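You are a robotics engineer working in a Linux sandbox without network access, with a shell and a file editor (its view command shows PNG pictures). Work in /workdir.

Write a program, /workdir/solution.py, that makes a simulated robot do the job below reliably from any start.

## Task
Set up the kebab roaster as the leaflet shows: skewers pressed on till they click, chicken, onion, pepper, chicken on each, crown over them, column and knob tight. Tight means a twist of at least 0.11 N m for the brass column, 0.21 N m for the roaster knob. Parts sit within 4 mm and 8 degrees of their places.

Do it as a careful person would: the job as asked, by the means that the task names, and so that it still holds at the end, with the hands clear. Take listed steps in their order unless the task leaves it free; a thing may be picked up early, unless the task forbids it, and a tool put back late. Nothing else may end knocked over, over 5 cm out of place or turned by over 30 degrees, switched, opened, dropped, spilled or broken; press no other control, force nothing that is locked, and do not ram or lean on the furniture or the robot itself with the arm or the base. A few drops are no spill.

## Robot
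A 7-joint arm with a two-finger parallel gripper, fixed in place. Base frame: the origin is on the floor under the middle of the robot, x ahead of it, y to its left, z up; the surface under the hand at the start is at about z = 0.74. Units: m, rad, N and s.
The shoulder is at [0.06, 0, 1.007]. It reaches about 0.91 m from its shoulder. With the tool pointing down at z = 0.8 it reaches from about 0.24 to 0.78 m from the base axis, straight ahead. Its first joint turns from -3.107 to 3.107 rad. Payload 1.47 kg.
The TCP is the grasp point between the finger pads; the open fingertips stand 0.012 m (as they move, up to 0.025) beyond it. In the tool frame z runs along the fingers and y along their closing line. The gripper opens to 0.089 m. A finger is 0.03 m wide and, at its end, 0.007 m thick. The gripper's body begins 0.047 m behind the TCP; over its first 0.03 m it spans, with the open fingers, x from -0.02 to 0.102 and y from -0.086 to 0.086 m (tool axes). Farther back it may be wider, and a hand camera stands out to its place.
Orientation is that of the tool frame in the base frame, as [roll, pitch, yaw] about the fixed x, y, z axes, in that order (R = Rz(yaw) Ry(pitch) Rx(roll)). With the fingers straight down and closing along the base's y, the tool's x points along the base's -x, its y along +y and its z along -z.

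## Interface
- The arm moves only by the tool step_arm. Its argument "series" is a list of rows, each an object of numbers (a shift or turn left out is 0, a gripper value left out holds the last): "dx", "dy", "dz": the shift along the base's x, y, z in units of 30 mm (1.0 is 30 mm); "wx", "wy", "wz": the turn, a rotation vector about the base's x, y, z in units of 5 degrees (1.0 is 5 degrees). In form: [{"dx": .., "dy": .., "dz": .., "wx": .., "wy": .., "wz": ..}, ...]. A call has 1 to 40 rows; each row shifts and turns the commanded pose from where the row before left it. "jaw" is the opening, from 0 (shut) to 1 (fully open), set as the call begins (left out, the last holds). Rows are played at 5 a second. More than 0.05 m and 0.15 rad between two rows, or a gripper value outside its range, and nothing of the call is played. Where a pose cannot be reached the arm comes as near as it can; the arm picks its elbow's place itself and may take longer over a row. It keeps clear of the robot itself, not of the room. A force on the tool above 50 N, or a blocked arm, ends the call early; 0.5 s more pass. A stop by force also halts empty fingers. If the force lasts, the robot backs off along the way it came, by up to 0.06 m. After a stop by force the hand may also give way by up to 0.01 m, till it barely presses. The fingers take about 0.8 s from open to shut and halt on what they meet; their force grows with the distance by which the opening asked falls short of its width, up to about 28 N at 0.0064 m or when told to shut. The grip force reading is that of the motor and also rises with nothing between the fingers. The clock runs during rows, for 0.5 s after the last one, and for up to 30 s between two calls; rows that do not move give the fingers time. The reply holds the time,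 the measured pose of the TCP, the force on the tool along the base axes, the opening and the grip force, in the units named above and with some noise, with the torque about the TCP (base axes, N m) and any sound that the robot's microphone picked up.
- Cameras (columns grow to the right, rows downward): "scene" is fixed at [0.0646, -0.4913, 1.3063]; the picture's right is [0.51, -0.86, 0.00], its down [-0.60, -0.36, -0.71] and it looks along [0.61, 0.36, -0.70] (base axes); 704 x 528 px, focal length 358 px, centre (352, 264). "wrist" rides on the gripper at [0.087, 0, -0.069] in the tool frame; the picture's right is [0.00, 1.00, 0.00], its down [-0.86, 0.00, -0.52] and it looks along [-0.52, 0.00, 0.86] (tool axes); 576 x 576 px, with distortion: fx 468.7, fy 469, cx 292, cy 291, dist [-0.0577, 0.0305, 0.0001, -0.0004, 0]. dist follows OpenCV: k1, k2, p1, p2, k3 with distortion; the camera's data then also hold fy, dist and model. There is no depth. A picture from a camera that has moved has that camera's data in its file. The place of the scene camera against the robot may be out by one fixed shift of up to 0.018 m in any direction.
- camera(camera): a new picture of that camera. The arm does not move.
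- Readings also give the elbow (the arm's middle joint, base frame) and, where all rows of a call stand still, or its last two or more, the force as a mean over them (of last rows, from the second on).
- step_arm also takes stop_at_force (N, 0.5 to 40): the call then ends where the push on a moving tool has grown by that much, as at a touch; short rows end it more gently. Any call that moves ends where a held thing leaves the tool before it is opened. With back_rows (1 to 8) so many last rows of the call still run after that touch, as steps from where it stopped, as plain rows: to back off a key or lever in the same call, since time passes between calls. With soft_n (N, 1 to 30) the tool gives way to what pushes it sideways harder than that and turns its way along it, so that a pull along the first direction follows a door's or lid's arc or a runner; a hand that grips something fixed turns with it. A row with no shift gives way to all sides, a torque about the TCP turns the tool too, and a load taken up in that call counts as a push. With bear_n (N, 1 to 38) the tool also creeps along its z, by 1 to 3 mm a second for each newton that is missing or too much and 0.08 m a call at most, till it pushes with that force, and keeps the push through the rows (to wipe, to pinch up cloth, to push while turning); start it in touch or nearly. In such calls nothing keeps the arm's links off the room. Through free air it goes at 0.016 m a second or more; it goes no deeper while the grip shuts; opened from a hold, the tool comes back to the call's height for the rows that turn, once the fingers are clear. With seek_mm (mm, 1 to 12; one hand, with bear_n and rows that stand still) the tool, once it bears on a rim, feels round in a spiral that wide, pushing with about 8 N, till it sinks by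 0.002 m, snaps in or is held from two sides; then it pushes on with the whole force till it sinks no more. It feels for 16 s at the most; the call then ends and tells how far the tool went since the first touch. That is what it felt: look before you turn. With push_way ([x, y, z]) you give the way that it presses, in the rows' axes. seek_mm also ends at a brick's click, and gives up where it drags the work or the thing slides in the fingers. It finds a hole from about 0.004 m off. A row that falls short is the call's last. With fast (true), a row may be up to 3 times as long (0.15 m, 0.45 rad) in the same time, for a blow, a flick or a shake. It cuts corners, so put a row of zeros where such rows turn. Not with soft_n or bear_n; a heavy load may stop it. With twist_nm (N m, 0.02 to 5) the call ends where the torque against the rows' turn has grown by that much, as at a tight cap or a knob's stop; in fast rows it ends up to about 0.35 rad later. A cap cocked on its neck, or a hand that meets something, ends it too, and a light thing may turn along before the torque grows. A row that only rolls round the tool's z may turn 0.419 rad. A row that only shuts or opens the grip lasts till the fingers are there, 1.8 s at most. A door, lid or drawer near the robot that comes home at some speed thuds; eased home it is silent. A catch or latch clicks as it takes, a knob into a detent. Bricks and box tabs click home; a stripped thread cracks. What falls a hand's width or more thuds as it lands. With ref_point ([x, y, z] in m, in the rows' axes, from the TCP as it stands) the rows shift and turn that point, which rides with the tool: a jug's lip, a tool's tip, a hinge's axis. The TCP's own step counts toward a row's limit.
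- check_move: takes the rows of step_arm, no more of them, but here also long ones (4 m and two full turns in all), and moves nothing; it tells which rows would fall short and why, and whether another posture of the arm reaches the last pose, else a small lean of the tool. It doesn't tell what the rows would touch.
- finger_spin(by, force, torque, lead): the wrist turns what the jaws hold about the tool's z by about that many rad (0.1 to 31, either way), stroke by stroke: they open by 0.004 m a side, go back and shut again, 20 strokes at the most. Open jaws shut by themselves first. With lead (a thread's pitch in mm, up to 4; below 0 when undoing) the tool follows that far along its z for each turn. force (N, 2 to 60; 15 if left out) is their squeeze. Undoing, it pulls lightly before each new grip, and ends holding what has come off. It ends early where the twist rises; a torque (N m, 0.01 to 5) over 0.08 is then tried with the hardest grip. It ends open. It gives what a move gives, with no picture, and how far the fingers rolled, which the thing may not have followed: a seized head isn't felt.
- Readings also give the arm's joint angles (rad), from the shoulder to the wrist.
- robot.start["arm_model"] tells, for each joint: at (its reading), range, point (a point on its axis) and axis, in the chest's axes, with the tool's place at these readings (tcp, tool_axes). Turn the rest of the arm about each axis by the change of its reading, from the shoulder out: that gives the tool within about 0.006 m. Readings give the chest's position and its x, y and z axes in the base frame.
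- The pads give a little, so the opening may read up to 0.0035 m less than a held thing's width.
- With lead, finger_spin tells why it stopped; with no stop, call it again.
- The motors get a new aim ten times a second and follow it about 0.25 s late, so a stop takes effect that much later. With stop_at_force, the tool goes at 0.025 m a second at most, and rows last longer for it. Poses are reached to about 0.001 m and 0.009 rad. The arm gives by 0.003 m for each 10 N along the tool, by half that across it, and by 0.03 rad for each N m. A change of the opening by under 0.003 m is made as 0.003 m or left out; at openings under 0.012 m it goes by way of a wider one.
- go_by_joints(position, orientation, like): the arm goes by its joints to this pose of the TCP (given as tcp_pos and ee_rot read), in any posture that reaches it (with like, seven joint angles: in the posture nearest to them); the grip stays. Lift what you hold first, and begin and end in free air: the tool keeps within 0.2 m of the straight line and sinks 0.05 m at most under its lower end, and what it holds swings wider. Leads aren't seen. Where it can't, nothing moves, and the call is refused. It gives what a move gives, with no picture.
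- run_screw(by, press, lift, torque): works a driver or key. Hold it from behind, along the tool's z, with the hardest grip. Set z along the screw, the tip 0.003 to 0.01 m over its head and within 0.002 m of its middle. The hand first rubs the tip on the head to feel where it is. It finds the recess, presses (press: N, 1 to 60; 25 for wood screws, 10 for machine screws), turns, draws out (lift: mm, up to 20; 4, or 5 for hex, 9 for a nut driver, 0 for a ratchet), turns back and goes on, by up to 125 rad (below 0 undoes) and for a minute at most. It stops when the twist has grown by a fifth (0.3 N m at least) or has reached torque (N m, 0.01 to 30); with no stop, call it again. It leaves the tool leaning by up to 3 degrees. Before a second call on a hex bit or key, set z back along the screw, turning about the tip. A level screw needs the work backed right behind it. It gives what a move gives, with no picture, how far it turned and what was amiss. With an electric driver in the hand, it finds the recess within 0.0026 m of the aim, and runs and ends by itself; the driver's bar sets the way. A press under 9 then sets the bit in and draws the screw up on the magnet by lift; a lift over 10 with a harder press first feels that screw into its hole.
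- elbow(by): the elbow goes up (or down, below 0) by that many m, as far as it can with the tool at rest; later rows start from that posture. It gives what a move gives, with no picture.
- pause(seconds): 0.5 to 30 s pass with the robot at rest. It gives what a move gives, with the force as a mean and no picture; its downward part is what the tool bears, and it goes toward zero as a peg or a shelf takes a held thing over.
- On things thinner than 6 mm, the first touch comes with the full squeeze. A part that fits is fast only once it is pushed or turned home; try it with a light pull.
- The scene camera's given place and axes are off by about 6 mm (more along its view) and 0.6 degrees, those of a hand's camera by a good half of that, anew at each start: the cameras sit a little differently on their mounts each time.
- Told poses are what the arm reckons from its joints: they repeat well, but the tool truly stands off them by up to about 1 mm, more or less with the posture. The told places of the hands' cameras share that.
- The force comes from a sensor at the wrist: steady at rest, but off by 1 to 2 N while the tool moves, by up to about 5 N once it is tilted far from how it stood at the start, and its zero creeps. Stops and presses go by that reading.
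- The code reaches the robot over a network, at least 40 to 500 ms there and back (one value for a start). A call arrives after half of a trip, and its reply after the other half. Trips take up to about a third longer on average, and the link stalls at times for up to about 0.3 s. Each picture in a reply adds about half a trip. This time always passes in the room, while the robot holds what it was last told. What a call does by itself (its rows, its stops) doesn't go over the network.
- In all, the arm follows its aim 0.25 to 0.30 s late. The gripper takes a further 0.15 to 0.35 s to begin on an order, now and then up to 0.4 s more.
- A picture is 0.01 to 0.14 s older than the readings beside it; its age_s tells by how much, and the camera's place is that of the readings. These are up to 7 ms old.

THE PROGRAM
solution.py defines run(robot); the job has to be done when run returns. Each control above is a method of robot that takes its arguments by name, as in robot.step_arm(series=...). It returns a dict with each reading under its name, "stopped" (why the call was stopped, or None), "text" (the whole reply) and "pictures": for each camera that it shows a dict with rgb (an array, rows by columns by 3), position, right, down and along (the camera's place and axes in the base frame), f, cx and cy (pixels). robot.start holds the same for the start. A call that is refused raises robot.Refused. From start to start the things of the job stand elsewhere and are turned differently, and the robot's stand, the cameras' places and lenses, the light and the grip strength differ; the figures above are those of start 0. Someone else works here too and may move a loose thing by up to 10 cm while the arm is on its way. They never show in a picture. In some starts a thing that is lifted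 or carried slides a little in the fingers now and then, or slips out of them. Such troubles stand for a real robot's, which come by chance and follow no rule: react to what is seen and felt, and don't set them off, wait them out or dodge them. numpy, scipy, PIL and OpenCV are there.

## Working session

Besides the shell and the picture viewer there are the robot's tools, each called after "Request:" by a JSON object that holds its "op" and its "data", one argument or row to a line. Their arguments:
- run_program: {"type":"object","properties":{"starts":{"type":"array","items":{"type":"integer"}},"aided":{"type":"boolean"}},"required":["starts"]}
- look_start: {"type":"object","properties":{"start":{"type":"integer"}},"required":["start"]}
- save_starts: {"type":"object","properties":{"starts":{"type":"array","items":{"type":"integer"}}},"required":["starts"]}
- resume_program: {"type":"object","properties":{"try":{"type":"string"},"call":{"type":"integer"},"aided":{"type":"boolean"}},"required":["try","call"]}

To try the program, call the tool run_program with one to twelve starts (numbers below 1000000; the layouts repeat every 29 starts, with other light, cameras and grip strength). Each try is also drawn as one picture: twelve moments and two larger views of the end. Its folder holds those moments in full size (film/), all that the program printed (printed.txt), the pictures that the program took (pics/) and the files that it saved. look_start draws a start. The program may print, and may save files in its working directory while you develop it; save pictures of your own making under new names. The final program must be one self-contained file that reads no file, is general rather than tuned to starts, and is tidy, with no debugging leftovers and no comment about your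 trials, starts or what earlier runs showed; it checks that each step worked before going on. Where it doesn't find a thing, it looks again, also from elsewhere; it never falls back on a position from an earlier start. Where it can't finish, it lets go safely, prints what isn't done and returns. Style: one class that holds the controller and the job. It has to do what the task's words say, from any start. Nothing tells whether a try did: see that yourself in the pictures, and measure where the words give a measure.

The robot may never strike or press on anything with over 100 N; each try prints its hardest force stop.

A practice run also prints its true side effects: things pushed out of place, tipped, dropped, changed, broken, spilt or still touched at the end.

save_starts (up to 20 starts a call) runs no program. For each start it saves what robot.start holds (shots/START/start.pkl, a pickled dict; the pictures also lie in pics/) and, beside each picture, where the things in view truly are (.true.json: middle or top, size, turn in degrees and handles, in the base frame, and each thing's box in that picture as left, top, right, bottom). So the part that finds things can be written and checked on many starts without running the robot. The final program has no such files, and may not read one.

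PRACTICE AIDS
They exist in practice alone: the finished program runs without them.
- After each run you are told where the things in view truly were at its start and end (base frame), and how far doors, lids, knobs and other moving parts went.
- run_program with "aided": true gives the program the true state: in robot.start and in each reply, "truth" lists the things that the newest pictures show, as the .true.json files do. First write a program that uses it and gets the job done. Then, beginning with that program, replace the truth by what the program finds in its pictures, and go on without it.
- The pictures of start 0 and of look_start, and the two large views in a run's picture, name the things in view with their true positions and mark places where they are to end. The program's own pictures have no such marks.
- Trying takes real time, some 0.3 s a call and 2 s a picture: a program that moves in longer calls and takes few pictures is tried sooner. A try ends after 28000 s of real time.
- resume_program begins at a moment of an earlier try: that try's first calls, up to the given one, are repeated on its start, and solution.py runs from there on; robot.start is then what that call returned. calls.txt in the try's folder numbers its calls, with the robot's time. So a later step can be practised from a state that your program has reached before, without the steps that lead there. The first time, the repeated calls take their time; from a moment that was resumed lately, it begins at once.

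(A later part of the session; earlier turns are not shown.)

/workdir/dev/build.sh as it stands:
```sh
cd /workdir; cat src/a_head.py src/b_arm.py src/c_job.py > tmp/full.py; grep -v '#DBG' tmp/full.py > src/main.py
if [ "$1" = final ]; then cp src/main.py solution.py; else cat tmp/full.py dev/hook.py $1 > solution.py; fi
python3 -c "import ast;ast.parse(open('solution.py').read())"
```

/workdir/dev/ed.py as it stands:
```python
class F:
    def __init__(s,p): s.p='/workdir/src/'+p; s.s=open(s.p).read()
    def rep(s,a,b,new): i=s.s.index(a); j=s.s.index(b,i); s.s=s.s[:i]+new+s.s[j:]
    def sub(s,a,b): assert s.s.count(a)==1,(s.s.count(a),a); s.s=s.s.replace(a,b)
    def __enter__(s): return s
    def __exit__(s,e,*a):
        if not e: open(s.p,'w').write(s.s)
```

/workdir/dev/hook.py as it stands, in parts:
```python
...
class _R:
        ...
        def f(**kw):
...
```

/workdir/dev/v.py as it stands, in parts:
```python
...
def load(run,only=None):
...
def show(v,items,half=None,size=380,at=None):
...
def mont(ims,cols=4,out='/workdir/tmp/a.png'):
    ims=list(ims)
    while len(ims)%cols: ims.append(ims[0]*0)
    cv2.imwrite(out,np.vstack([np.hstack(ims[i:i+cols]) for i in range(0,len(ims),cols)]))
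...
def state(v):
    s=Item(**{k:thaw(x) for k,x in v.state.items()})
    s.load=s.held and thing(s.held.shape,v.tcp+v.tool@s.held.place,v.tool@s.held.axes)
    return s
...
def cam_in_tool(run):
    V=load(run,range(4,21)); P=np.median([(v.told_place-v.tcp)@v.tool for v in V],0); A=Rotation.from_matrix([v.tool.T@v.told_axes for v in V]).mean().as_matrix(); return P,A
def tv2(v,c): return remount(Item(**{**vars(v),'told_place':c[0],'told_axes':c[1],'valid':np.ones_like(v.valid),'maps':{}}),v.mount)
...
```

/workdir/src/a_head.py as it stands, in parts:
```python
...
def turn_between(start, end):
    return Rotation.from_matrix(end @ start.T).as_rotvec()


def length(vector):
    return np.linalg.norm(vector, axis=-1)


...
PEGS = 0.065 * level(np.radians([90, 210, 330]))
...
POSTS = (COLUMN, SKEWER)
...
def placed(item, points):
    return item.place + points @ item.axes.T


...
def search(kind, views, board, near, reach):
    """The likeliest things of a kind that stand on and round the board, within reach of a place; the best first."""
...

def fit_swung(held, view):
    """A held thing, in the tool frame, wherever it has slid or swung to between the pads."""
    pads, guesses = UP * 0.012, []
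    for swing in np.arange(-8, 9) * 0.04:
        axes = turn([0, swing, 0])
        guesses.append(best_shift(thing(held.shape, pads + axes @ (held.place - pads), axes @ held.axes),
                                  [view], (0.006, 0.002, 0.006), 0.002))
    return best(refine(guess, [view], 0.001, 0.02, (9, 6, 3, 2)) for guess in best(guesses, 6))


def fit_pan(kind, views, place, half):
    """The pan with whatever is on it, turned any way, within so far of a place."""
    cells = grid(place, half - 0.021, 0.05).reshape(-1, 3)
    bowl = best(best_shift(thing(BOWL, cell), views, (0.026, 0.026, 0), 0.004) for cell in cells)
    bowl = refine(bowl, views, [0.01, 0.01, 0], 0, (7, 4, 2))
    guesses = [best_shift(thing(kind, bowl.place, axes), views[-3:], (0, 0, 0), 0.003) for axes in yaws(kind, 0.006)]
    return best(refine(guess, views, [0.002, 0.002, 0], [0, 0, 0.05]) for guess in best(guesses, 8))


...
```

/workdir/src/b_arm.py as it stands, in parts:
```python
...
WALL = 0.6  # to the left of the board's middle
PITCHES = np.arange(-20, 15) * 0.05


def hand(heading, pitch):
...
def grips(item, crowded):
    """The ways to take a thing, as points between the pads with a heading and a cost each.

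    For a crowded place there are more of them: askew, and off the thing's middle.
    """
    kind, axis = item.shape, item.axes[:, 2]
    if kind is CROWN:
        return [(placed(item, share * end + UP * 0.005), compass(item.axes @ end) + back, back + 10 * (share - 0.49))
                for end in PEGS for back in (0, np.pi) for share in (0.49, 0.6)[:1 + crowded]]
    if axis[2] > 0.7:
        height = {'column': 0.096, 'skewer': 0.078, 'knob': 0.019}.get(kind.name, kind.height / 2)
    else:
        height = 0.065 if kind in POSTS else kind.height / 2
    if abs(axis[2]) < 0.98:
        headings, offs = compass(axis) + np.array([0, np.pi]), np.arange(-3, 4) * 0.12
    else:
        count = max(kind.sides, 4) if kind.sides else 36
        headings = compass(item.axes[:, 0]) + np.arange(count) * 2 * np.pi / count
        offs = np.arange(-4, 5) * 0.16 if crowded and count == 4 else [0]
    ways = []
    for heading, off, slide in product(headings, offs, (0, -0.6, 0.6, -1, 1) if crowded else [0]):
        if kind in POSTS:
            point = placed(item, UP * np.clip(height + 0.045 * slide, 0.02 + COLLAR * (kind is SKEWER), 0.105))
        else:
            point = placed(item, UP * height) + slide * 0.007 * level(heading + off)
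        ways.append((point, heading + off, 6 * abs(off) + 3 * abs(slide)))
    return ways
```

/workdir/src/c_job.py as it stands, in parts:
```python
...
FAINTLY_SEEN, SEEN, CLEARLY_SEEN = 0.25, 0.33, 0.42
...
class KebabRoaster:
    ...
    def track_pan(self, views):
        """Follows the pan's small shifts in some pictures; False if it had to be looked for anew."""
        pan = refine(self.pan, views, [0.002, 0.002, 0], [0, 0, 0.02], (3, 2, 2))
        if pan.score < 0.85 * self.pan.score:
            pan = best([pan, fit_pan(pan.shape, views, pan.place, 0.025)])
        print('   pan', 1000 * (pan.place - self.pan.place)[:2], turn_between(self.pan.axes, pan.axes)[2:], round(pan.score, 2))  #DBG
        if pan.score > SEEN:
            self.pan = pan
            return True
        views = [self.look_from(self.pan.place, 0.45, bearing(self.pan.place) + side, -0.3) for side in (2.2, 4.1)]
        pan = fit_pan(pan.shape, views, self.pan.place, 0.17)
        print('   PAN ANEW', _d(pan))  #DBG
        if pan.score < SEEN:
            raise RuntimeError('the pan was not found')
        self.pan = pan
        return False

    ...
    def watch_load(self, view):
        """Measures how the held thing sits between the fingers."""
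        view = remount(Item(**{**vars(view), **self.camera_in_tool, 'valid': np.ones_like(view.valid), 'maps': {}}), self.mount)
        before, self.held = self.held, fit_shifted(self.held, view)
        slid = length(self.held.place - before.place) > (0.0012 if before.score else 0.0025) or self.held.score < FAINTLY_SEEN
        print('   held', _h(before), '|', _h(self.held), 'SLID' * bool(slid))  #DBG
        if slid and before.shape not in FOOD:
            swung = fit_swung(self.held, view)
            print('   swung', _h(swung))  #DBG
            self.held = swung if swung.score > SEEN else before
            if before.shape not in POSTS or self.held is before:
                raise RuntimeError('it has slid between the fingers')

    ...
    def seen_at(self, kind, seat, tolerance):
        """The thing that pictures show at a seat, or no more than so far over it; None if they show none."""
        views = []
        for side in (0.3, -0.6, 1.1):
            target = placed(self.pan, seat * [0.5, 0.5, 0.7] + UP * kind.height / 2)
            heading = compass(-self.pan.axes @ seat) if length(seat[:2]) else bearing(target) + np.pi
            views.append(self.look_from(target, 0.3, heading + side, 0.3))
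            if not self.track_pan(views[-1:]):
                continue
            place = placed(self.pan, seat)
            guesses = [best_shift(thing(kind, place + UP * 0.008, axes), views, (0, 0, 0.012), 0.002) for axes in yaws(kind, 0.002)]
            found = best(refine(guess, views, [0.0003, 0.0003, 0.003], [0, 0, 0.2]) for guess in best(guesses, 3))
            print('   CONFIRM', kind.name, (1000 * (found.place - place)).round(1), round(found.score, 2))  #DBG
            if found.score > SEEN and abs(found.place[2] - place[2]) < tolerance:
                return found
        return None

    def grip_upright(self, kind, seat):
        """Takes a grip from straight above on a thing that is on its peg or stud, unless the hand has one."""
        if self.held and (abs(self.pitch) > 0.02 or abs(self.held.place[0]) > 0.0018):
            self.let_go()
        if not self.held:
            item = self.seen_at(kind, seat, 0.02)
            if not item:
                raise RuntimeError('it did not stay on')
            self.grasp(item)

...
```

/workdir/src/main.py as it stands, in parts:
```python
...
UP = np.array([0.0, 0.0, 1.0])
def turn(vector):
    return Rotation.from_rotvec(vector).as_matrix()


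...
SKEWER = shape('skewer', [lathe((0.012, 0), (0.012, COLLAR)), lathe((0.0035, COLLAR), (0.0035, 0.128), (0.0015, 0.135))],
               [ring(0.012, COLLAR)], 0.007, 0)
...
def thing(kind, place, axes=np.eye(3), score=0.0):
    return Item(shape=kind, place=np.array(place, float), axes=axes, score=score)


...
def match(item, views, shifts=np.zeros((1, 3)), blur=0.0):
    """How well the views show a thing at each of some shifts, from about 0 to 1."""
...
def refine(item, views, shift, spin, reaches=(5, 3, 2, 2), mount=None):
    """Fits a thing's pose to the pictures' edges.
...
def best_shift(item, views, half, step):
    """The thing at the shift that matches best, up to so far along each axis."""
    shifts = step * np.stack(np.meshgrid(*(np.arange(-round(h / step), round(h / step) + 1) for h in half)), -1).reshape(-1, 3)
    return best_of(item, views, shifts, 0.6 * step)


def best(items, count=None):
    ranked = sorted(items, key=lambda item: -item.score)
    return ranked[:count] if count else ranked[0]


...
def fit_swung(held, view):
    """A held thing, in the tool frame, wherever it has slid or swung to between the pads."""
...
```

```bash
cd /workdir; cat > dev/ck.sh <<'EOF'
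for d in runs/$1_*; do p=$d/printed.txt
echo "$d snaps $(grep -c 'heard: snap' $p) tight $(grep -c 'torque asked' $p) spins $(grep -c finger_spin $p) thud $(grep -c 'thud' $p) crack $(grep -c crack $p) slid $(grep -c SLID $p) setdown $(grep -c 'set_gap<let_go<set_down' $p) $(grep '^real' $p)"
grep -E "^Setback|^Not done|Traceback|could not be put" $p | cut -c1-150 | sed 's/^/     /'
done
EOF
sh dev/ck.sh 020
```

```text
runs/020_start209 snaps 3 tight 2 spins 5 thud 0 crack 0 slid 0 setdown 0 real 2083 cpu 151
     Setback with the chicken: it has been moved.
runs/020_start216 snaps 3 tight 2 spins 5 thud 0 crack 0 slid 1 setdown 0 real 2196 cpu 152
     Setback with the chicken: it has been moved.
runs/020_start219 snaps 3 tight 2 spins 5 thud 2 crack 0 slid 1 setdown 1 real 2159 cpu 166
     Setback with the onion: it is not between the fingers.
     Setback with the chicken: it is not between the fingers.
runs/020_start220 snaps 3 tight 2 spins 5 thud 0 crack 0 slid 0 setdown 0 real 2070 cpu 167
     Setback with the onion: it has been moved.
runs/020_start221 snaps 3 tight 2 spins 5 thud 0 crack 0 slid 0 setdown 0 real 2243 cpu 131
runs/020_start223 snaps 3 tight 2 spins 5 thud 0 crack 0 slid 0 setdown 1 real 2145 cpu 119
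runs/020_start226 snaps 3 tight 2 spins 5 thud 1 crack 0 slid 3 setdown 1 real 2038 cpu 145
     Setback with the onion: it is not between the fingers.
runs/020_start227 snaps 3 tight 2 spins 5 thud 0 crack 0 slid 1 setdown 0 real 2064 cpu 143
     Setback with the onion: it has been moved.
runs/020_start228 snaps 3 tight 2 spins 5 thud 0 crack 0 slid 0 setdown 2 real 2028 cpu 123
runs/020_start229 snaps 3 tight 2 spins 5 thud 1 crack 0 slid 0 setdown 2 real 2422 cpu 226
     Setback with the chicken: it is not between the fingers.
     Setback with the crown: it could not be lined up.
     Setback with the crown: it could not be lined up.
runs/020_start230 snaps 3 tight 2 spins 5 thud 0 crack 0 slid 7 setdown 5 real 2616 cpu 195
     Setback with the skewer: it would not go on.
     Setback with the crown: it has slid between the fingers.
     Setback with the knob: it has slid between the fingers.
runs/020_start231 snaps 3 tight 2 spins 5 thud 0 crack 0 slid 1 setdown 0 real 2070 cpu 118
```

```bash
cd /workdir && a=$(grep -n "STEP crown" runs/020_start229/printed.txt | cut -d: -f1); sed -n "$a,\$p" runs/020_start229/printed.txt | cut -c1-200 | sed -E 's/\|q\[[^]]*\]?//; s/\|mF\[[^]]*\]//; s/\|T\[[^]]*\]//' | grep -v -E "travel<|stock|look<look_from|set_gap|rise<" | head -70
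```

```text
STEP crown [0.     0.     0.1216] real 1409
   examine moved 4 crown [ 0.3911 -0.5278  0.754 ] yaw 117 tilt 0.0 s 0.69 | crown [ 0.3911 -0.5278  0.7536] yaw -3 tilt 0.3 s 0.69
   choose 1.0 [ 0.363 -0.543  0.781 -2.663  0.     0.028  0.085]
#450 look<grasp<fetch camera camera=wrist taken
   again [0.3552 1.3574] 0.46
#452 settle<grasp<fetch  series=3 t1037.2|[0.3626,-0.5425,0.7817]|F[-1.3,-1.7,2.9]|gap0.0281|gf0.5
#455 look<fetch<mount_part camera camera=wrist taken
   held [32.1 -0.  27.6] [0.  0.3] 0.00 | [32.9 -0.9 28.2] [0.  0.1] 0.38 
   choose 0.01 [ 0.447 -0.172  0.904  4.184 -0.     0.026  0.011]
#457 look<line_up<slide_on camera camera=wrist taken
   held [32.9 -0.9 28.2] [0.  0.1] 0.38 | [33.  -0.8 28.3] [ 0.  -0.2] 0.35 
   pan [-0.617 -0.987] [-0.0022] 0.31
   PAN ANEW pan [ 0.4619 -0.1447  0.754 ] yaw -90 tilt 0.0 s 0.60
   choose 0.02 [ 0.446 -0.174  0.904  4.186 -0.     0.026  0.011]
#463 look<line_up<slide_on camera camera=wrist taken
   held [33.  -0.8 28.3] [ 0.  -0.2] 0.35 | [33.  -0.9 28.3] [ 0.  -0.4] 0.36 
   pan [-0.094   0.3974] [-0.0092] 0.31
   PAN ANEW pan [ 0.4618 -0.1447  0.754 ] yaw -90 tilt 0.0 s 0.60
   choose 0.02 [ 0.446 -0.174  0.904  4.185 -0.     0.026  0.011]
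#469 look<line_up<slide_on camera camera=wrist taken
   held [33.  -0.9 28.3] [ 0.  -0.4] 0.36 | [33.9 -0.9 29. ] [-0.  -0.5] 0.32 
   pan [-0.2487  0.8534] [-0.0065] 0.31
   PAN ANEW pan [ 0.4621 -0.1449  0.754 ] yaw -90 tilt 0.0 s 0.60
Setback with the crown: it could not be lined up.
   choose 0.43 [0.505 0.117 0.784 4.538 0.    0.026 0.103]
   pan [-0.454   0.8456] [0.0013] 0.49
   CONFIRM crown [0.  0.  4.8] 0.11
   pan [-0.0571 -0.0966] [-0.0018] 0.44
   CONFIRM crown [ 0.1 -0.  20.4] 0.05
   pan [-0.1294 -0.2693] [-0.0015] 0.5
   CONFIRM crown [ 0.  -0.1 18.4] 0.05
   pan [ 1.4778 -1.7982] [0.0011] 0.59
   examine moved 3 crown [0.5111 0.1482 0.754 ] yaw 50 tilt 0.0 s 0.79 | crown [0.5111 0.1481 0.7536] yaw 50 tilt 0.2 s 0.78
   choose 1.01 [0.487 0.169 0.781 2.451 0.    0.028 0.126]
#500 look<grasp<fetch camera camera=wrist taken
   again [ 0.428  -0.3917] 0.38
#504 look<fetch<mount_part camera camera=wrist taken
   held [33.1 -0.  27.4] [0.1 0.1] 0.00 | [34.2 -0.9 28.2] [0.1 0. ] 0.39 
   choose 0.01 [ 0.445 -0.117  0.904  2.089 -0.002  0.026  0.012]
#506 look<line_up<slide_on camera camera=wrist taken
   held [34.2 -0.9 28.2] [0.1 0. ] 0.39 | [34.2 -0.7 28.2] [0.1 0. ] 0.34 
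   pan [-0.9058  2.3431] [0.0007] 0.33
   PAN ANEW pan [ 0.4621 -0.1435  0.754 ] yaw -90 tilt 0.0 s 0.60
   choose 0.02 [ 0.445 -0.173  0.904  4.182 -0.002  0.026  0.013]
#512 look<line_up<slide_on camera camera=wrist taken
   held [34.2 -0.7 28.2] [0.1 0. ] 0.34 | [34.3 -0.9 28.2] [ 0.1 -0.2] 0.35 
   pan [-0.3369  0.5211] [-0.0078] 0.28
   PAN ANEW pan [ 0.4622 -0.1434  0.754 ] yaw -90 tilt 0.0 s 0.61
   choose 0.02 [ 0.446 -0.174  0.904  4.187 -0.002  0.026  0.012]
#518 look<line_up<slide_on camera camera=wrist taken
   held [34.3 -0.9 28.2] [ 0.1 -0.2] 0.35 | [34.3 -0.9 28.2] [ 0.1 -0.4] 0.36 
   pan [-0.3382  0.167 ] [-0.0094] 0.31
   PAN ANEW pan [ 0.4621 -0.1435  0.754 ] yaw -90 tilt 0.0 s 0.59
Setback with the crown: it could not be lined up.
   choose 0.43 [ 0.494  0.121  0.783  4.189 -0.002  0.026  0.095]
   pan [-0.8707 -0.4377] [-0.0008] 0.52
   CONFIRM crown [ 0.  -0.1 20. ] 0.11
   pan [0.3461 0.129 ] [-0.002] 0.44
   CONFIRM crown [ 0.1 -0.  20.5] 0.07
   pan [0.1499 0.0766] [-0.0002] 0.51
   CONFIRM crown [ 0.1 -0.1 20.7] 0.05
   pan [-0.1775  0.3972] [0.0046] 0.58
   examine moved 2 crown [0.5106 0.1489 0.754 ] yaw 30 tilt 0.0 s 0.72 | crown [0.5102 0.1489 0.7531] yaw 30 tilt 0.2 s 0.76
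   choose 1.0 [0.495 0.176 0.781 2.101 0.    0.028 0.109]
#551 look<grasp<fetch camera camera=wrist taken
   again [ 0.2452 -0.598 ] 0.37
#555 look<fetch<mount_part camera camera=wrist taken
   held [32.1 -0.  27.3] [0.1 0.1] 0.00 | [33.  -1.3 28. ] [0.1 0.2] 0.36 
   choose 0.04 [ 0.444 -0.115  0.904  2.098 -0.002  0.026  0.011]
#557 look<line_up<slide_on camera camera=wrist taken
```

View /workdir/runs/020_start229/film.png

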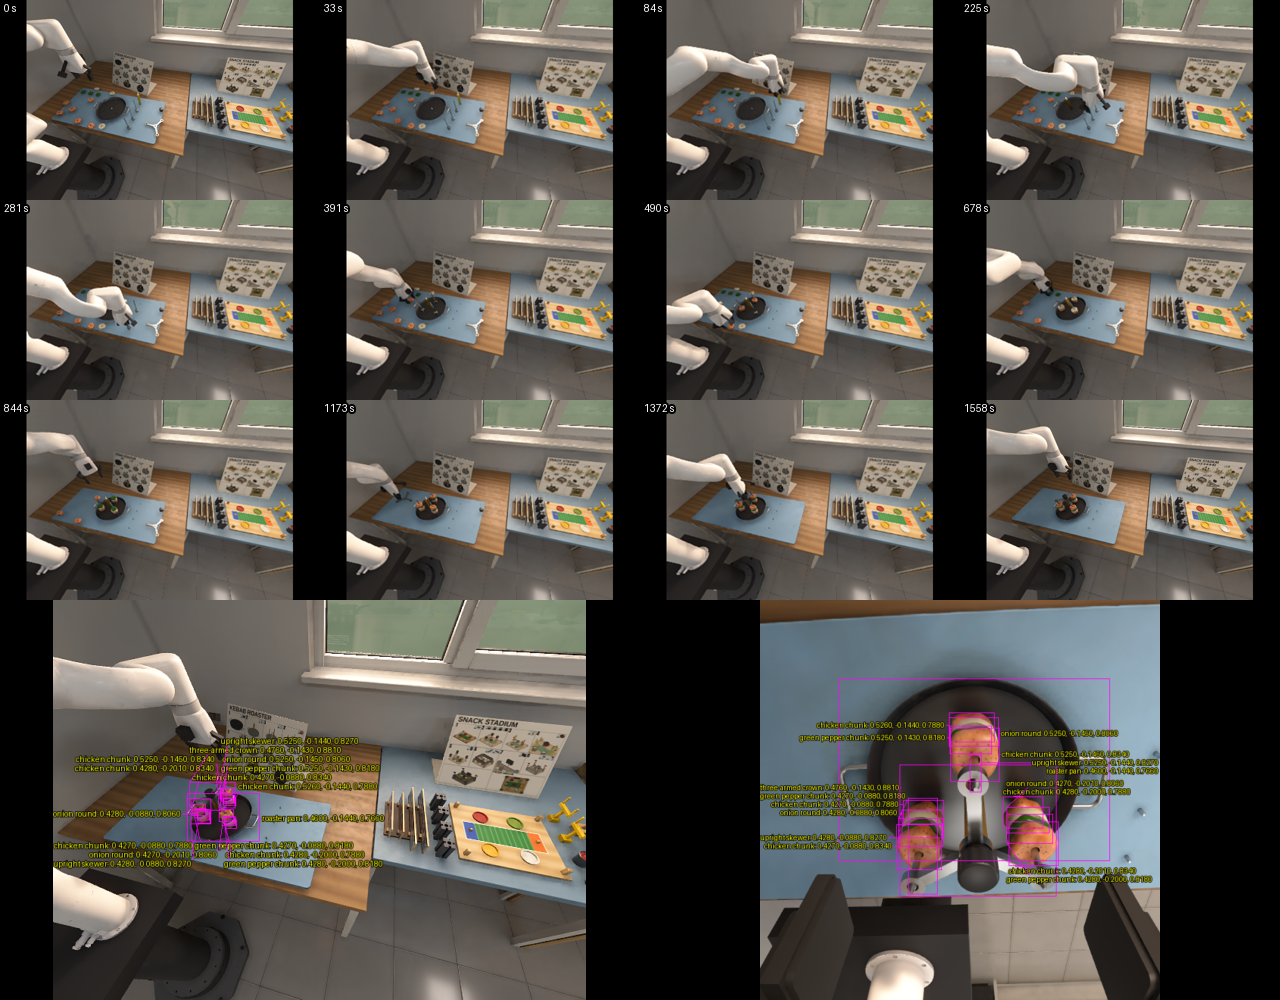

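```bash
cd /workdir && cat > dev/marg.py <<'EOF'
import re,glob,sys,collections,numpy as np
D=collections.defaultdict(list)
for run in sys.argv[1:]:
  for p in sorted(glob.glob(f'/workdir/runs/{run}*/printed.txt')):
    step=who=''; tag=p.split('/')[-2][-3:]
    for l in open(p):
        if l.startswith('STEP'): step=l.split()[1]
        m=re.match(r'#\d+ look<(?:look_from<)?(\w+)',l)
        if m: who=m[1]
        w=l.split()
        if l.startswith('   pan '): D['pan',who,step].append((float(w[-1]),tag))
        if l.startswith('   CONFIRM'): D['confirm','',step].append((float(w[-1]),tag))
        if l.startswith('   again'): D['again','',step].append((float(w[-1]),tag))
        if l.startswith('   held'): D['held','',step].append((float(w[-2] if w[-1]=='SLID' else w[-1]),tag))
        if l.startswith('   mount'): D['mount','',''].append((float(w[-1]),tag))
        if l.startswith('   examine'): D['examine','',step].append((max(map(float,re.findall(r' s (\S+)',l))),tag))
for k in sorted(D):
    v=sorted(D[k]); print(' '.join(k).ljust(24),len(v),'med',v[len(v)//2][0],' '.join(f'{a}@{b}' for a,b in v[:7]))
EOF
python3 dev/marg.py 015 020
```

```text
again  chicken           142 med 0.69 -0.05@148 -0.01@216 -0.0@209 0.02@160 0.44@230 0.45@152 0.48@156
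again  column            29 med 0.54 0.31@158 0.31@158 0.49@153 0.51@226 0.51@227 0.52@146 0.52@159
again  crown             26 med 0.48 0.37@229 0.38@156 0.38@229 0.4@152 0.41@156 0.42@221 0.46@216
again  knob              34 med 0.57 0.48@153 0.5@152 0.5@160 0.52@148 0.53@209 0.54@147 0.54@216
again  onion             87 med 0.71 -0.03@227 -0.01@152 -0.0@147 -0.0@220 0.01@155 0.6@152 0.65@159
again  pepper            66 med 0.68 0.56@157 0.58@146 0.58@159 0.64@152 0.64@219 0.64@230 0.65@147
again  skewer            74 med 0.59 0.24@230 0.25@230 0.46@156 0.49@156 0.5@148 0.51@154 0.51@156
confirm  chicken         138 med 0.59 0.04@229 0.06@219 0.07@219 0.08@229 0.09@219 0.11@229 0.44@227
confirm  column          29 med 0.55 0.03@158 0.03@158 0.04@158 0.52@156 0.52@227 0.53@221 0.54@147
confirm  crown           31 med 0.51 0.05@229 0.05@229 0.05@229 0.07@229 0.07@230 0.07@230 0.11@229
confirm  knob            32 med 0.5 0.03@230 0.03@230 0.1@230 0.33@220 0.36@230 0.39@220 0.4@229
confirm  onion           75 med 0.66 0.01@146 0.02@146 0.03@146 0.03@226 0.04@219 0.04@219 0.04@226
confirm  pepper          67 med 0.55 0.32@227 0.33@156 0.34@226 0.34@229 0.35@221 0.4@152 0.43@220
confirm  skewer          76 med 0.58 -0.0@230 0.02@154 0.02@230 0.02@230 0.03@154 0.05@154 0.46@155
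examine  chicken         142 med 0.79 0.65@230 0.68@156 0.68@159 0.69@146 0.69@152 0.69@221 0.7@152
examine  column          30 med 0.63 0.59@209 0.59@216 0.6@152 0.61@155 0.61@158 0.61@220 0.61@221
examine  crown           26 med 0.73 0.62@156 0.66@156 0.66@227 0.67@152 0.68@216 0.69@229 0.69@230
examine  knob            27 med 0.68 0.51@216 0.54@152 0.58@160 0.62@148 0.62@153 0.64@147 0.64@226
examine  onion           87 med 0.84 0.78@156 0.79@147 0.79@155 0.79@227 0.8@147 0.8@152 0.8@156
examine  pepper          66 med 0.79 0.68@152 0.75@156 0.76@152 0.76@152 0.76@156 0.76@156 0.76@159
examine  skewer          79 med 0.64 0.14@154 0.18@154 0.19@154 0.22@154 0.23@154 0.24@154 0.25@154
held  chicken            266 med 0.57 0.22@153 0.28@153 0.36@229 0.37@229 0.41@227 0.42@152 0.42@227
held  column             47 med 0.55 0.3@158 0.5@156 0.51@216 0.51@230 0.53@154 0.53@155 0.53@160
held  crown              54 med 0.35 0.29@227 0.31@152 0.31@153 0.31@156 0.31@216 0.32@216 0.32@229
held  knob               46 med 0.43 0.32@229 0.33@156 0.33@230 0.34@228 0.35@153 0.36@160 0.37@148
held  onion              135 med 0.57 0.32@153 0.44@148 0.44@153 0.44@229 0.45@152 0.47@152 0.47@160
held  pepper             132 med 0.58 0.44@159 0.46@146 0.46@148 0.46@148 0.46@216 0.47@159 0.47@230
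held  skewer             139 med 0.51 0.27@230 0.31@230 0.37@155 0.42@156 0.43@155 0.43@159 0.44@154
mount                    24 med 0.46 0.42@146 0.42@147 0.43@155 0.43@156 0.43@221 0.44@227 0.45@154
pan line_up chicken      132 med 0.49 0.4@156 0.4@221 0.41@156 0.41@156 0.42@146 0.42@155 0.43@155
pan line_up column       23 med 0.49 0.42@221 0.43@155 0.43@156 0.44@152 0.46@223 0.48@146 0.48@154
pan line_up crown        28 med 0.41 0.28@229 0.31@229 0.31@229 0.31@229 0.31@229 0.33@229 0.36@229
pan line_up knob         22 med 0.48 0.4@147 0.4@227 0.41@221 0.43@146 0.43@226 0.44@155 0.44@159
pan line_up onion        66 med 0.49 0.37@156 0.4@155 0.41@156 0.42@216 0.43@146 0.43@221 0.43@229
pan line_up pepper       66 med 0.49 0.4@156 0.43@155 0.43@227 0.44@221 0.45@146 0.45@155 0.45@159
pan line_up skewer       69 med 0.46 0.36@156 0.38@221 0.4@229 0.42@146 0.42@155 0.42@155 0.42@216
pan overview chicken     6 med 0.59 0.56@216 0.58@148 0.58@229 0.59@160 0.59@219 0.62@209
pan overview column      6 med 0.6 0.58@158 0.59@158 0.6@158 0.6@158 0.61@158 0.61@158
pan overview crown       4 med 0.59 0.54@156 0.58@229 0.59@229 0.63@230
pan overview knob        1 med 0.58 0.58@230
pan overview onion       9 med 0.55 0.49@146 0.51@155 0.51@156 0.54@227 0.55@220 0.56@147 0.56@219
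pan overview skewer      8 med 0.6 0.58@154 0.59@230 0.6@154 0.6@154 0.6@154 0.61@154 0.61@154
pan seen_at chicken      138 med 0.47 0.38@155 0.39@155 0.41@146 0.41@227 0.41@229 0.42@147 0.42@147
pan seen_at column       29 med 0.51 0.4@155 0.44@221 0.44@226 0.45@156 0.46@160 0.46@219 0.47@146
pan seen_at crown        31 med 0.45 0.37@155 0.39@219 0.4@160 0.41@156 0.41@226 0.42@223 0.42@229
pan seen_at knob         32 med 0.46 0.4@155 0.41@226 0.42@219 0.43@146 0.43@160 0.44@156 0.44@221
pan seen_at onion        75 med 0.48 0.41@155 0.42@155 0.42@159 0.43@146 0.43@146 0.43@155 0.44@152
pan seen_at pepper       67 med 0.48 0.4@155 0.42@155 0.42@227 0.43@155 0.43@227 0.44@159 0.44@221
pan seen_at skewer       76 med 0.45 0.38@155 0.4@146 0.4@152 0.41@155 0.41@229 0.42@146 0.42@147
pan survey column        24 med 0.54 0.46@156 0.47@221 0.49@146 0.49@220 0.49@227 0.5@147 0.5@155
```

```bash
cd /workdir && a=$(grep -n "Setback with the skewer" runs/020_start230/printed.txt | cut -d: -f1); sed -n "$((a-62)),$((a+45))p" runs/020_start230/printed.txt | cut -c1-230 | sed -E 's/\|q\[[^]]*\]?//; s/\|mF\[[^]]*\]//; s/\|T\[[^]]*\]//; s/series=[0-9]+//; s/\|gf[0-9.]+//; s/stopped in row.*/STOP/' | grep -v -E "travel<|stock|look<|set_gap|rise<slide_on|rise<let" | head -70
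```

```text
   examine moved 1 skewer [ 0.4115 -0.2934  0.754 ] yaw -6 tilt 0.0 s 0.63 | skewer [ 0.4109 -0.2937  0.7531] yaw 6 tilt 0.8 s 0.65
   choose 0.0 [ 0.411 -0.293  0.844  1.469  0.     0.023  0.015]
   again [0.5881 0.0743] 0.56
#55 rise<lower<grasp   stop_at_force=8 t245.5|[0.4118,-0.2934,0.8435]|F[-0.1,0.2,-0.3]|gap0.0225
#57 rise<lift<fetch   stop_at_force=7 t249.1|[0.4117,-0.2938,0.8742]|F[-0.3,0.1,-0.4]|gap0.0067
   held [-0.2  0.  89.5] [ 0. -0.] 0.00 | [ 4.8 -0.6 92.2] [-0.   0.1] 0.31 SLID
   swung [15.7 -0.1 96.5] [-13.6  -0.5] 0.39
   choose 0.05 [ 0.538 -0.092  0.86   3.142  0.237  0.021  0.042]
   held [15.7 -0.1 96.5] [-13.6  -0.5] 0.39 | [16.5  0.  96.9] [-13.6  -0.5] 0.27 
   pan [0.0241 0.4558] [-0.0004] 0.47
#62 settle<slide_on<put_on   t262.1|[0.5384,-0.092,0.8801]|F[0.1,-0.4,4.0]|gap0.0067
#63 settle<slide_on<put_on   t263.5|[0.5396,-0.0917,0.8801]|F[0.1,-0.5,7.6]|gap0.0067
#64 settle<slide_on<put_on   t264.9|[0.5394,-0.0913,0.8801]|F[1.1,-0.7,10.5]|gap0.0067
#65 settle<slide_on<put_on   t266.4|[0.5392,-0.0916,0.88]|F[2.4,-0.8,12.9]|gap0.0067
#66 settle<slide_on<put_on   t267.8|[0.5392,-0.0915,0.88]|F[2.6,-1.1,15.9]|gap0.0067
#67 rise<lower<slide_on   stop_at_force=4 t269.1|[0.5392,-0.0915,0.8798]|F[-0.5,-0.1,0.0]|gap0.0067|STOP
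#68 rise<lower<slide_on   stop_at_force=7 t270.8|[0.5403,-0.0917,0.8794]|F[0.1,0.2,-0.1]|gap0.0067|STOP
#70 settle<slide_on<put_on   t273.2|[0.5372,-0.0913,0.8793]|F[1.3,0.2,2.6]|gap0.0067
#71 settle<slide_on<put_on   t274.6|[0.5374,-0.0914,0.8793]|F[0.7,0.2,6.3]|gap0.0067
#72 settle<slide_on<put_on   t276.1|[0.5374,-0.0908,0.8793]|F[0.9,0.0,7.6]|gap0.0067
#73 settle<slide_on<put_on   t277.5|[0.5374,-0.0916,0.8793]|F[1.2,0.3,10.6]|gap0.0067
#74 settle<slide_on<put_on   t278.9|[0.5376,-0.0913,0.8793]|F[2.0,0.0,11.8]|gap0.0067
#75 rise<lower<slide_on   stop_at_force=4 t280.3|[0.5372,-0.0915,0.8791]|F[-0.7,0.1,0.1]|gap0.0067|STOP
#76 rise<lower<slide_on   stop_at_force=7 t281.9|[0.5382,-0.0917,0.8789]|F[0.1,0.0,-0.4]|gap0.0067|STOP
#78 settle<slide_on<put_on   t284.3|[0.539,-0.0915,0.8788]|F[-0.3,-0.3,1.8]|gap0.0067
#79 settle<slide_on<put_on   t285.7|[0.5392,-0.091,0.8788]|F[0.1,-0.4,5.2]|gap0.0067
#80 settle<slide_on<put_on   t287.1|[0.5392,-0.0912,0.8788]|F[0.2,-0.2,6.7]|gap0.0067
#81 settle<slide_on<put_on   t288.5|[0.5398,-0.0916,0.8787]|F[0.4,0.0,7.9]|gap0.0067
#82 settle<slide_on<put_on   t289.9|[0.5397,-0.0916,0.8787]|F[0.8,0.1,9.4]|gap0.0067
#83 rise<lower<slide_on   stop_at_force=4 t291.3|[0.5405,-0.0916,0.878]|F[-0.2,0.0,-0.1]|gap0.0067|STOP
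#84 rise<lower<slide_on   stop_at_force=7 t293.0|[0.5412,-0.0916,0.8776]|F[0.3,0.1,-0.4]|gap0.0067|STOP
#86 settle<slide_on<put_on   t295.4|[0.5354,-0.0914,0.877]|F[-0.1,-0.1,-1.2]|gap0.0067
#87 rise<lower<slide_on   stop_at_force=4 t296.7|[0.5357,-0.0914,0.8767]|F[-0.4,0.3,-0.3]|gap0.0067|STOP
#88 rise<lower<slide_on   stop_at_force=7 t298.4|[0.5358,-0.0912,0.8764]|F[-0.1,0.1,-0.5]|gap0.0067|STOP
#90 settle<slide_on<put_on   t300.8|[0.5392,-0.0913,0.8768]|F[0.0,-0.2,-1.3]|gap0.0067
#91 settle<slide_on<put_on   t302.2|[0.5399,-0.0907,0.8771]|F[-0.1,-0.1,-1.3]|gap0.0067
#92 settle<slide_on<put_on   t303.7|[0.5398,-0.0909,0.8768]|F[-0.1,0.1,-1.2]|gap0.0067
#93 rise<lower<slide_on   stop_at_force=4 t305.2|[0.54,-0.0908,0.8761]|F[0.1,0.0,-0.4]|gap0.0067|STOP
#94 rise<lower<slide_on   stop_at_force=7 t306.9|[0.5404,-0.0916,0.8758]|F[0.2,0.0,-0.2]|gap0.0067|STOP
#96 settle<slide_on<put_on   t309.3|[0.5379,-0.0922,0.8769]|F[0.0,0.0,-1.1]|gap0.0067
#97 rise<lower<slide_on   stop_at_force=4 t310.8|[0.5386,-0.0924,0.8752]|F[-0.1,0.1,-0.3]|gap0.0067|STOP
#98 rise<lower<slide_on   stop_at_force=7 t312.5|[0.5385,-0.0923,0.8747]|F[0.2,0.0,-0.5]|gap0.0067|STOP
#100 settle<slide_on<put_on   t314.9|[0.5377,-0.0901,0.8772]|F[-0.2,0.0,-1.3]|gap0.0067
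#101 rise<lower<slide_on   stop_at_force=4 t316.5|[0.5386,-0.0901,0.8747]|F[0.1,0.2,-0.6]|gap0.0067|STOP
#102 rise<lower<slide_on   stop_at_force=7 t318.3|[0.5385,-0.09,0.874]|F[0.0,0.1,-0.8]|gap0.0067|STOP
Setback with the skewer: it would not go on.
#104 rise<lift<free_hand   stop_at_force=7 t321.4|[0.5374,-0.0903,0.9091]|F[0.1,0.1,-1.3]|gap0.0067
   choose 0.06 [ 0.393 -0.367  0.852  2.443  0.237  0.021  0.057]
#107 rise<lower<set_down   stop_at_force=4 t333.6|[0.3924,-0.3676,0.8686]|F[0.1,-0.1,-0.9]|gap0.0067|STOP
#108 rise<set_down<free_hand   t334.6|[0.3921,-0.3673,0.8733]|F[0.0,0.1,-1.3]|gap0.0067
   choose 0.41 [ 0.332 -0.426  0.852  2.443  0.237  0.021  0.087]
#111 rise<lower<set_down   stop_at_force=4 t346.1|[0.332,-0.4255,0.8681]|F[0.0,0.2,-0.8]|gap0.0067|STOP
#112 rise<set_down<free_hand   t347.1|[0.3316,-0.4251,0.8731]|F[0.1,-0.1,-1.2]|gap0.0067
   choose 0.42 [ 0.545 -0.369  0.852  2.793  0.237  0.021  0.065]
#115 rise<lower<set_down   stop_at_force=4 t359.3|[0.5444,-0.3684,0.8675]|F[-0.3,-0.1,-0.4]|gap0.0067|STOP
#116 rise<set_down<free_hand   t360.3|[0.5445,-0.3686,0.8722]|F[0.1,-0.1,-1.3]|gap0.0067
   pan [ 0.3267 -0.2543] [0.0006] 0.52
   CONFIRM skewer [-0.   0.  -2.6] 0.02
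   pan [-1.0487  0.0166] [-0.0001] 0.5
   CONFIRM skewer [-0.   0.1 -4.3] 0.02
   pan [0.8082 0.5041] [0.0025] 0.48
   CONFIRM skewer [-0.   0.1 -3.7] -0.0
   pan [-0.4237 -0.3007] [-0.0013] 0.59
```

```bash
cd /workdir/dev; grep -E "^#(5[7-9]|6[01]) " ../runs/020_start230/printed.txt | cut -c1-200; cat > t.py <<'EOF'
from v import *
run='020_start230'; c=cam_in_tool(run)
ims=[]
for v in load(run,[58,60,61]):
    t=tv2(v,c); h=thing(SKEWER,[-.0002,0,.0895],np.diag([1,-1,-1.]))
    a=fit_swung(h,t)
    G=[]
    for sw in np.arange(-14,15)*.04:
        A=turn([0,sw,0]); G.append(best_shift(thing(SKEWER,UP*.012+A@(h.place-UP*.012),A@h.axes),[t],(.02,.002,.03),.002))
    R=best((refine(g,[t],.002,.03,(9,6,3,2)) for g in best(G,10)),4)
    for r in [a]+R: print(v.n,(1000*r.place).round(1),np.degrees(np.arcsin(r.axes[:2,2])).round(1),round(r.score,2),'rod x at pads',round(1000*(r.place[0]+r.axes[0,2]/r.axes[2,2]*(.012-r.place[2])),1))
    ims+=[show(t,[],.06,420,at=np.array([.01,0,.05])),show(t,[a,R[0]],.06,420,at=np.array([.01,0,.05]))]
mont(ims,2)
EOF
python3 t.py
```

```text
#57 rise<lift<fetch  series=6 stop_at_force=7 t249.1|[0.4117,-0.2938,0.8742]|F[-0.3,0.1,-0.4]|T[-0.05,0.01,0.0]|gap0.0067|gf10.0|q[-0.365,0.086,-0.335,2.231,0.042,0.826,0.948]
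#58 look<fetch<mount_part camera camera=wrist taken
#59 travel<line_up<slide_on  series=20 t254.5|[0.538,-0.092,1.0187]|F[0.0,0.1,-1.3]|mF[-0.14,0.15,-1.22]|T[-0.01,0.0,0.0]|gap0.0067|gf27.7|q[-0.096,0.23,-0.084,1.576,-0.026,1.566,-0.18]
#60 travel<line_up<slide_on  series=5 stop_at_force=8 t260.0|[0.5378,-0.0919,0.9121]|F[-0.1,0.0,-1.2]|mF[0.0,-0.11,-1.38]|T[0.01,-0.01,0.0]|gap0.0067|gf28.1|q[-0.098,0.288,-0.082,1.806,-0.023,1.278,-0
#61 look<line_up<slide_on camera camera=wrist taken
58 [16.8  0.1 94.2] [-15.3  -0.5] 0.4 rod x at pads -5.7
58 [ -0.5  -0.  121.4] [-0.6 -0.4] 0.59 rod x at pads -1.6
58 [  2.1  -0.2 117. ] [-3.  -0.2] 0.56 rod x at pads -3.3
58 [  0.6  -0.1 120.3] [-4.1 -0.3] 0.55 rod x at pads -7.2
58 [  1.9  -0.1 118.9] [-7.7 -0.4] 0.55 rod x at pads -12.5
61 [13.2  0.1 95.5] [-4.9 -0. ] 0.27 rod x at pads 6.0
61 [ -0.4  -0.5 122.4] [1.4 0.2] 0.53 rod x at pads 2.3
61 [  0.   -0.4 122.2] [ 0.1 -0.1] 0.52 rod x at pads 0.2
61 [  1.6  -0.5 119.4] [-1.2  0.1] 0.51 rod x at pads -0.7
61 [  1.2  -0.5 121. ] [-2.2  0.1] 0.51 rod x at pads -3.1
```

View /workdir/tmp/a.png

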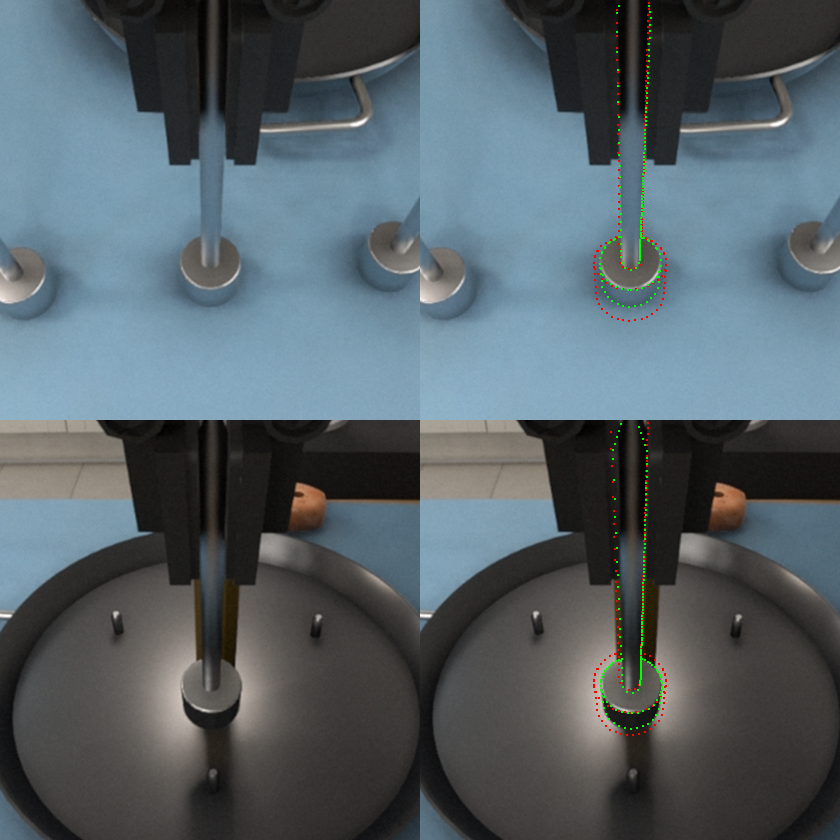

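```bash
cd /workdir/dev && cat > e.py <<'EOF'
from ed import F
with F('a_head.py') as f:
    f.rep('''def fit_swung(held, view):''', '''def fit_pan(''', '''def fit_swung(held, view):
    """A held thing, in the tool frame, wherever it has slid or swung to between the pads."""
    pads, guesses = UP * 0.012, []
    for swing, sag in product(np.arange(-8, 9) * 0.04, np.arange(5 if held.shape in POSTS else 1) * 0.012):
        axes = turn([0, swing, 0])
        guess = thing(held.shape, pads + axes @ (held.place - sag * held.axes[:, 2] - pads), axes @ held.axes)
        guesses.append(best_shift(guess, [view], (0.006, 0.002, 0.006), 0.002))
    found = [refine(guess, [view], 0.001, 0.02, (9, 6, 3, 2)) for guess in best(guesses, len(guesses) // 3)]
    return max(found, key=lambda item: item.score - 0.2 * length(turn_between(held.axes, item.axes)))


''')
with F('b_arm.py') as f:
    f.sub('''PITCHES = np.arange(-20, 15) * 0.05
''','''PITCHES = np.arange(-20, 15) * 0.05
GRIP_HEIGHTS = {'column': 0.096, 'skewer': 0.078, 'knob': 0.019}
''')
    f.sub('''{'column': 0.096, 'skewer': 0.078, 'knob': 0.019}.get(''','''GRIP_HEIGHTS.get(''')
with F('c_job.py') as f:
    f.sub('''        slid = length(self.held.place - before.place) > (0.0012 if before.score else 0.0025) or self.held.score < FAINTLY_SEEN
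''','''        slid = (length(self.held.place - before.place) > (0.0012 if before.score else 0.0025)
                or self.held.score < (CLEARLY_SEEN if before.shape in POSTS else 0.8 * FAINTLY_SEEN))
''')
    f.sub('''swung = fit_swung(self.held, view)''','''swung = fit_swung(before if before.shape in POSTS else self.held, view)''')
    f.sub('''        if pan.score > SEEN:
            self.pan = pan''','''        if pan.score > (FAINTLY_SEEN if length(placed(pan, PEGS) - placed(self.pan, PEGS)).max() < 0.004 else SEEN):
            self.pan = pan''')
    f.sub('''if found.score > SEEN and abs(found.place[2] - place[2]) < tolerance:''','''if found.score > FAINTLY_SEEN and abs(found.place[2] - place[2]) < tolerance:''')
    f.sub('''        if self.held and (abs(self.pitch) > 0.02 or abs(self.held.place[0]) > 0.0018):
''','''        if self.held and (abs(self.pitch) > 0.02 or abs(self.held.place[0]) > 0.0018
                          or self.held.place[2] > GRIP_HEIGHTS[kind.name] + 0.02):
''')
EOF
python3 e.py && cd .. && sh dev/build.sh; cd dev; python3 - <<'EOF'
import re,glob
for k in ['pepper','onion','chicken','knob','crown','skewer','column']:
    L=[]
    for p in glob.glob('/workdir/runs/01[1-9]*/printed.txt')+glob.glob('/workdir/runs/020*/printed.txt'):
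        for l in open(p):
            if l.startswith('   CONFIRM '+k):
                m=re.search(r'\[(.*)\] +(\S+)',l)
                if m and .15<float(m[2])<.34: L.append((float(m[2]),float(m[1].split()[2]),p.split('/')[-2][1:3]+'/'+p.split('/')[-2][9:]))
    print(k,sorted(L))
EOF
cat > t.py <<'EOF'
from v import *
for p in sorted(glob.glob('/workdir/runs/01[3-9]*/printed.txt')+glob.glob('/workdir/runs/020*/printed.txt')):
    run=p.split('/')[-2]
    if run[:3]=='016': continue
    for l in open(p):
        if l.startswith('STEP'): step=l.split()[1]
        m=re.match(r'#(\d+) look',l)
        if m: n=int(m[1])
        if l.startswith('   held') and step in('skewer','column'):
            w=l.split(); sc=float(w[-2] if w[-1]=='SLID' else w[-1])
            if w[-1]=='SLID' or sc<.43:
                try: v=load(run,[n])[0]; t=tv2(v,cam_in_tool(run)); h=state(v).held
                except Exception as e: print(run,n,'skip'); continue
                t0=time.time(); r=fit_swung(h,t)
                print(run,n,step,' '.join(w[1:]),'=>',(1000*r.place).round(1),np.degrees(np.arcsin(r.axes[:2,2])).round(1),round(r.score,2),round(time.time()-t0,1),flush=True)
EOF
timeout 560 python3 t.py
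```

```text
pepper [(0.32, 1.1, '20/227'), (0.33, 1.0, '15/156'), (0.33, 1.5, '11/104')]
onion []
chicken []
knob [(0.33, 0.9, '20/220')]
crown []
skewer []
column [(0.27, 4.4, '16/168')]Traceback (most recent call last):
  File "/workdir/dev/t.py", line 9, in <module>
    if l.startswith('   held') and step in('skewer','column'):
                                   ^^^^
NameError: name 'step' is not defined
```

```bash
cd /workdir/dev && sed -i "s/^    run=p.split('\/')\[-2\]/    run=p.split('\/')[-2]; step=''/" t.py && timeout 560 python3 t.py
```

```text
015_start155 115 skewer [-0.2 -0.4 89.9] [ 0.1 -0.2] 0.43 | [-0.3 -0.5 89.8] [ 0.1 -0.2] 0.37 => [-0.9 -0.6 92.2] [0.3 1.6] 0.38 0.5
015_start156 129 skewer [ 0.2 0. 89.7] [-0.2 -0. ] 0.00 | [ 0.9 -0.2 90.1] [-0.2 0.6] 0.42 => [-1.6 -0.8 92.6] [1.8 0.7] 0.43 0.6
015_start158 37 column [ -9.4 -0.3 107.3] [5.3 0.3] 0.00 | [ -9.2 -0.2 107.4] [5.3 0.1] 0.30 => [-10.1  -0.2 127.7] [4.8 0.1] 0.56 0.6
019_start183 136 skewer [-0.4 -0. 90.1] [-0.1 0. ] 0.00 | [-0.7 -0.1 89.9] [-0.1 0.4] 0.31 => [ -0.9  -0.4 111. ] [-1.4  0.3] 0.52 0.5
019_start196 135 skewer [ 0.3 -0.2 90.5] [-0.2 0.1] 0.46 | [ 0.2 -0.2 90.5] [-0.2 0.4] 0.41 => [-2.8 -0.6 92.9] [4.1 1.5] 0.42 0.5
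019_start196 164 skewer [ 0.6 0.1 89.8] [ 0.2 -0.2] 0.49 | [ 0.6 -0.1 89.8] [ 0.2 -0.1] 0.42 => [-2.5 -0.3 92.4] [4.4 0.4] 0.45 0.5
019_start200 161 skewer [-0.3 -1.2 89.9] [-0.2 0.5] 0.44 | [ 1.1 -1.2 90.7] [-0.3 0.5] 0.56 SLID => [-0.2 -0.7 94.3] [-2.2  0.3] 0.57 1.3
019_start200 499 skewer [30.8 -0.2 68. ] [-39. 0.1] 0.00 | [29.6 -1.4 67.5] [-39. 0.2] 0.34 => [28.4 -1.1 71.9] [-40.8   0.4] 0.37 0.5
019_start202 130 skewer [ 0.8 -0. 90.1] [0. 0.] 0.00 | [ 5.4 -0.7 92.5] [0. 0.3] 0.33 SLID => [  1.4  -0.6 102.8] [-4.9 -0.2] 0.56 1.0
020_start226 38 column [ 0.6 -0.7 108.1] [-0. 0.3] 0.59 | [ 2.2 -0.2 108.9] [-0. 0.] 0.54 SLID => [  1.9   0.4 108.5] [ 0.5 -0. ] 0.56 0.6
020_start227 37 column [ 0.1 -0.3 108.4] [-0.1 0.1] 0.57 | [ 1.5 -0.4 109.1] [-0.1 0.2] 0.53 SLID => [  1.1   0.1 109.9] [-0.1  0.1] 0.55 0.6
020_start230 58 skewer [-0.2 0. 89.5] [ 0. -0.] 0.00 | [ 4.8 -0.6 92.2] [-0. 0.1] 0.31 SLID => [ -1.1  -0.  123.6] [-1.8 -0.4] 0.6 0.4
020_start230 61 skewer [15.7 -0.1 96.5] [-13.6 -0.5] 0.39 | [16.5 0. 96.9] [-13.6 -0.5] 0.27 => [ -1.5  -0.5 126.9] [-2.4 -0.1] 0.53 0.4
```

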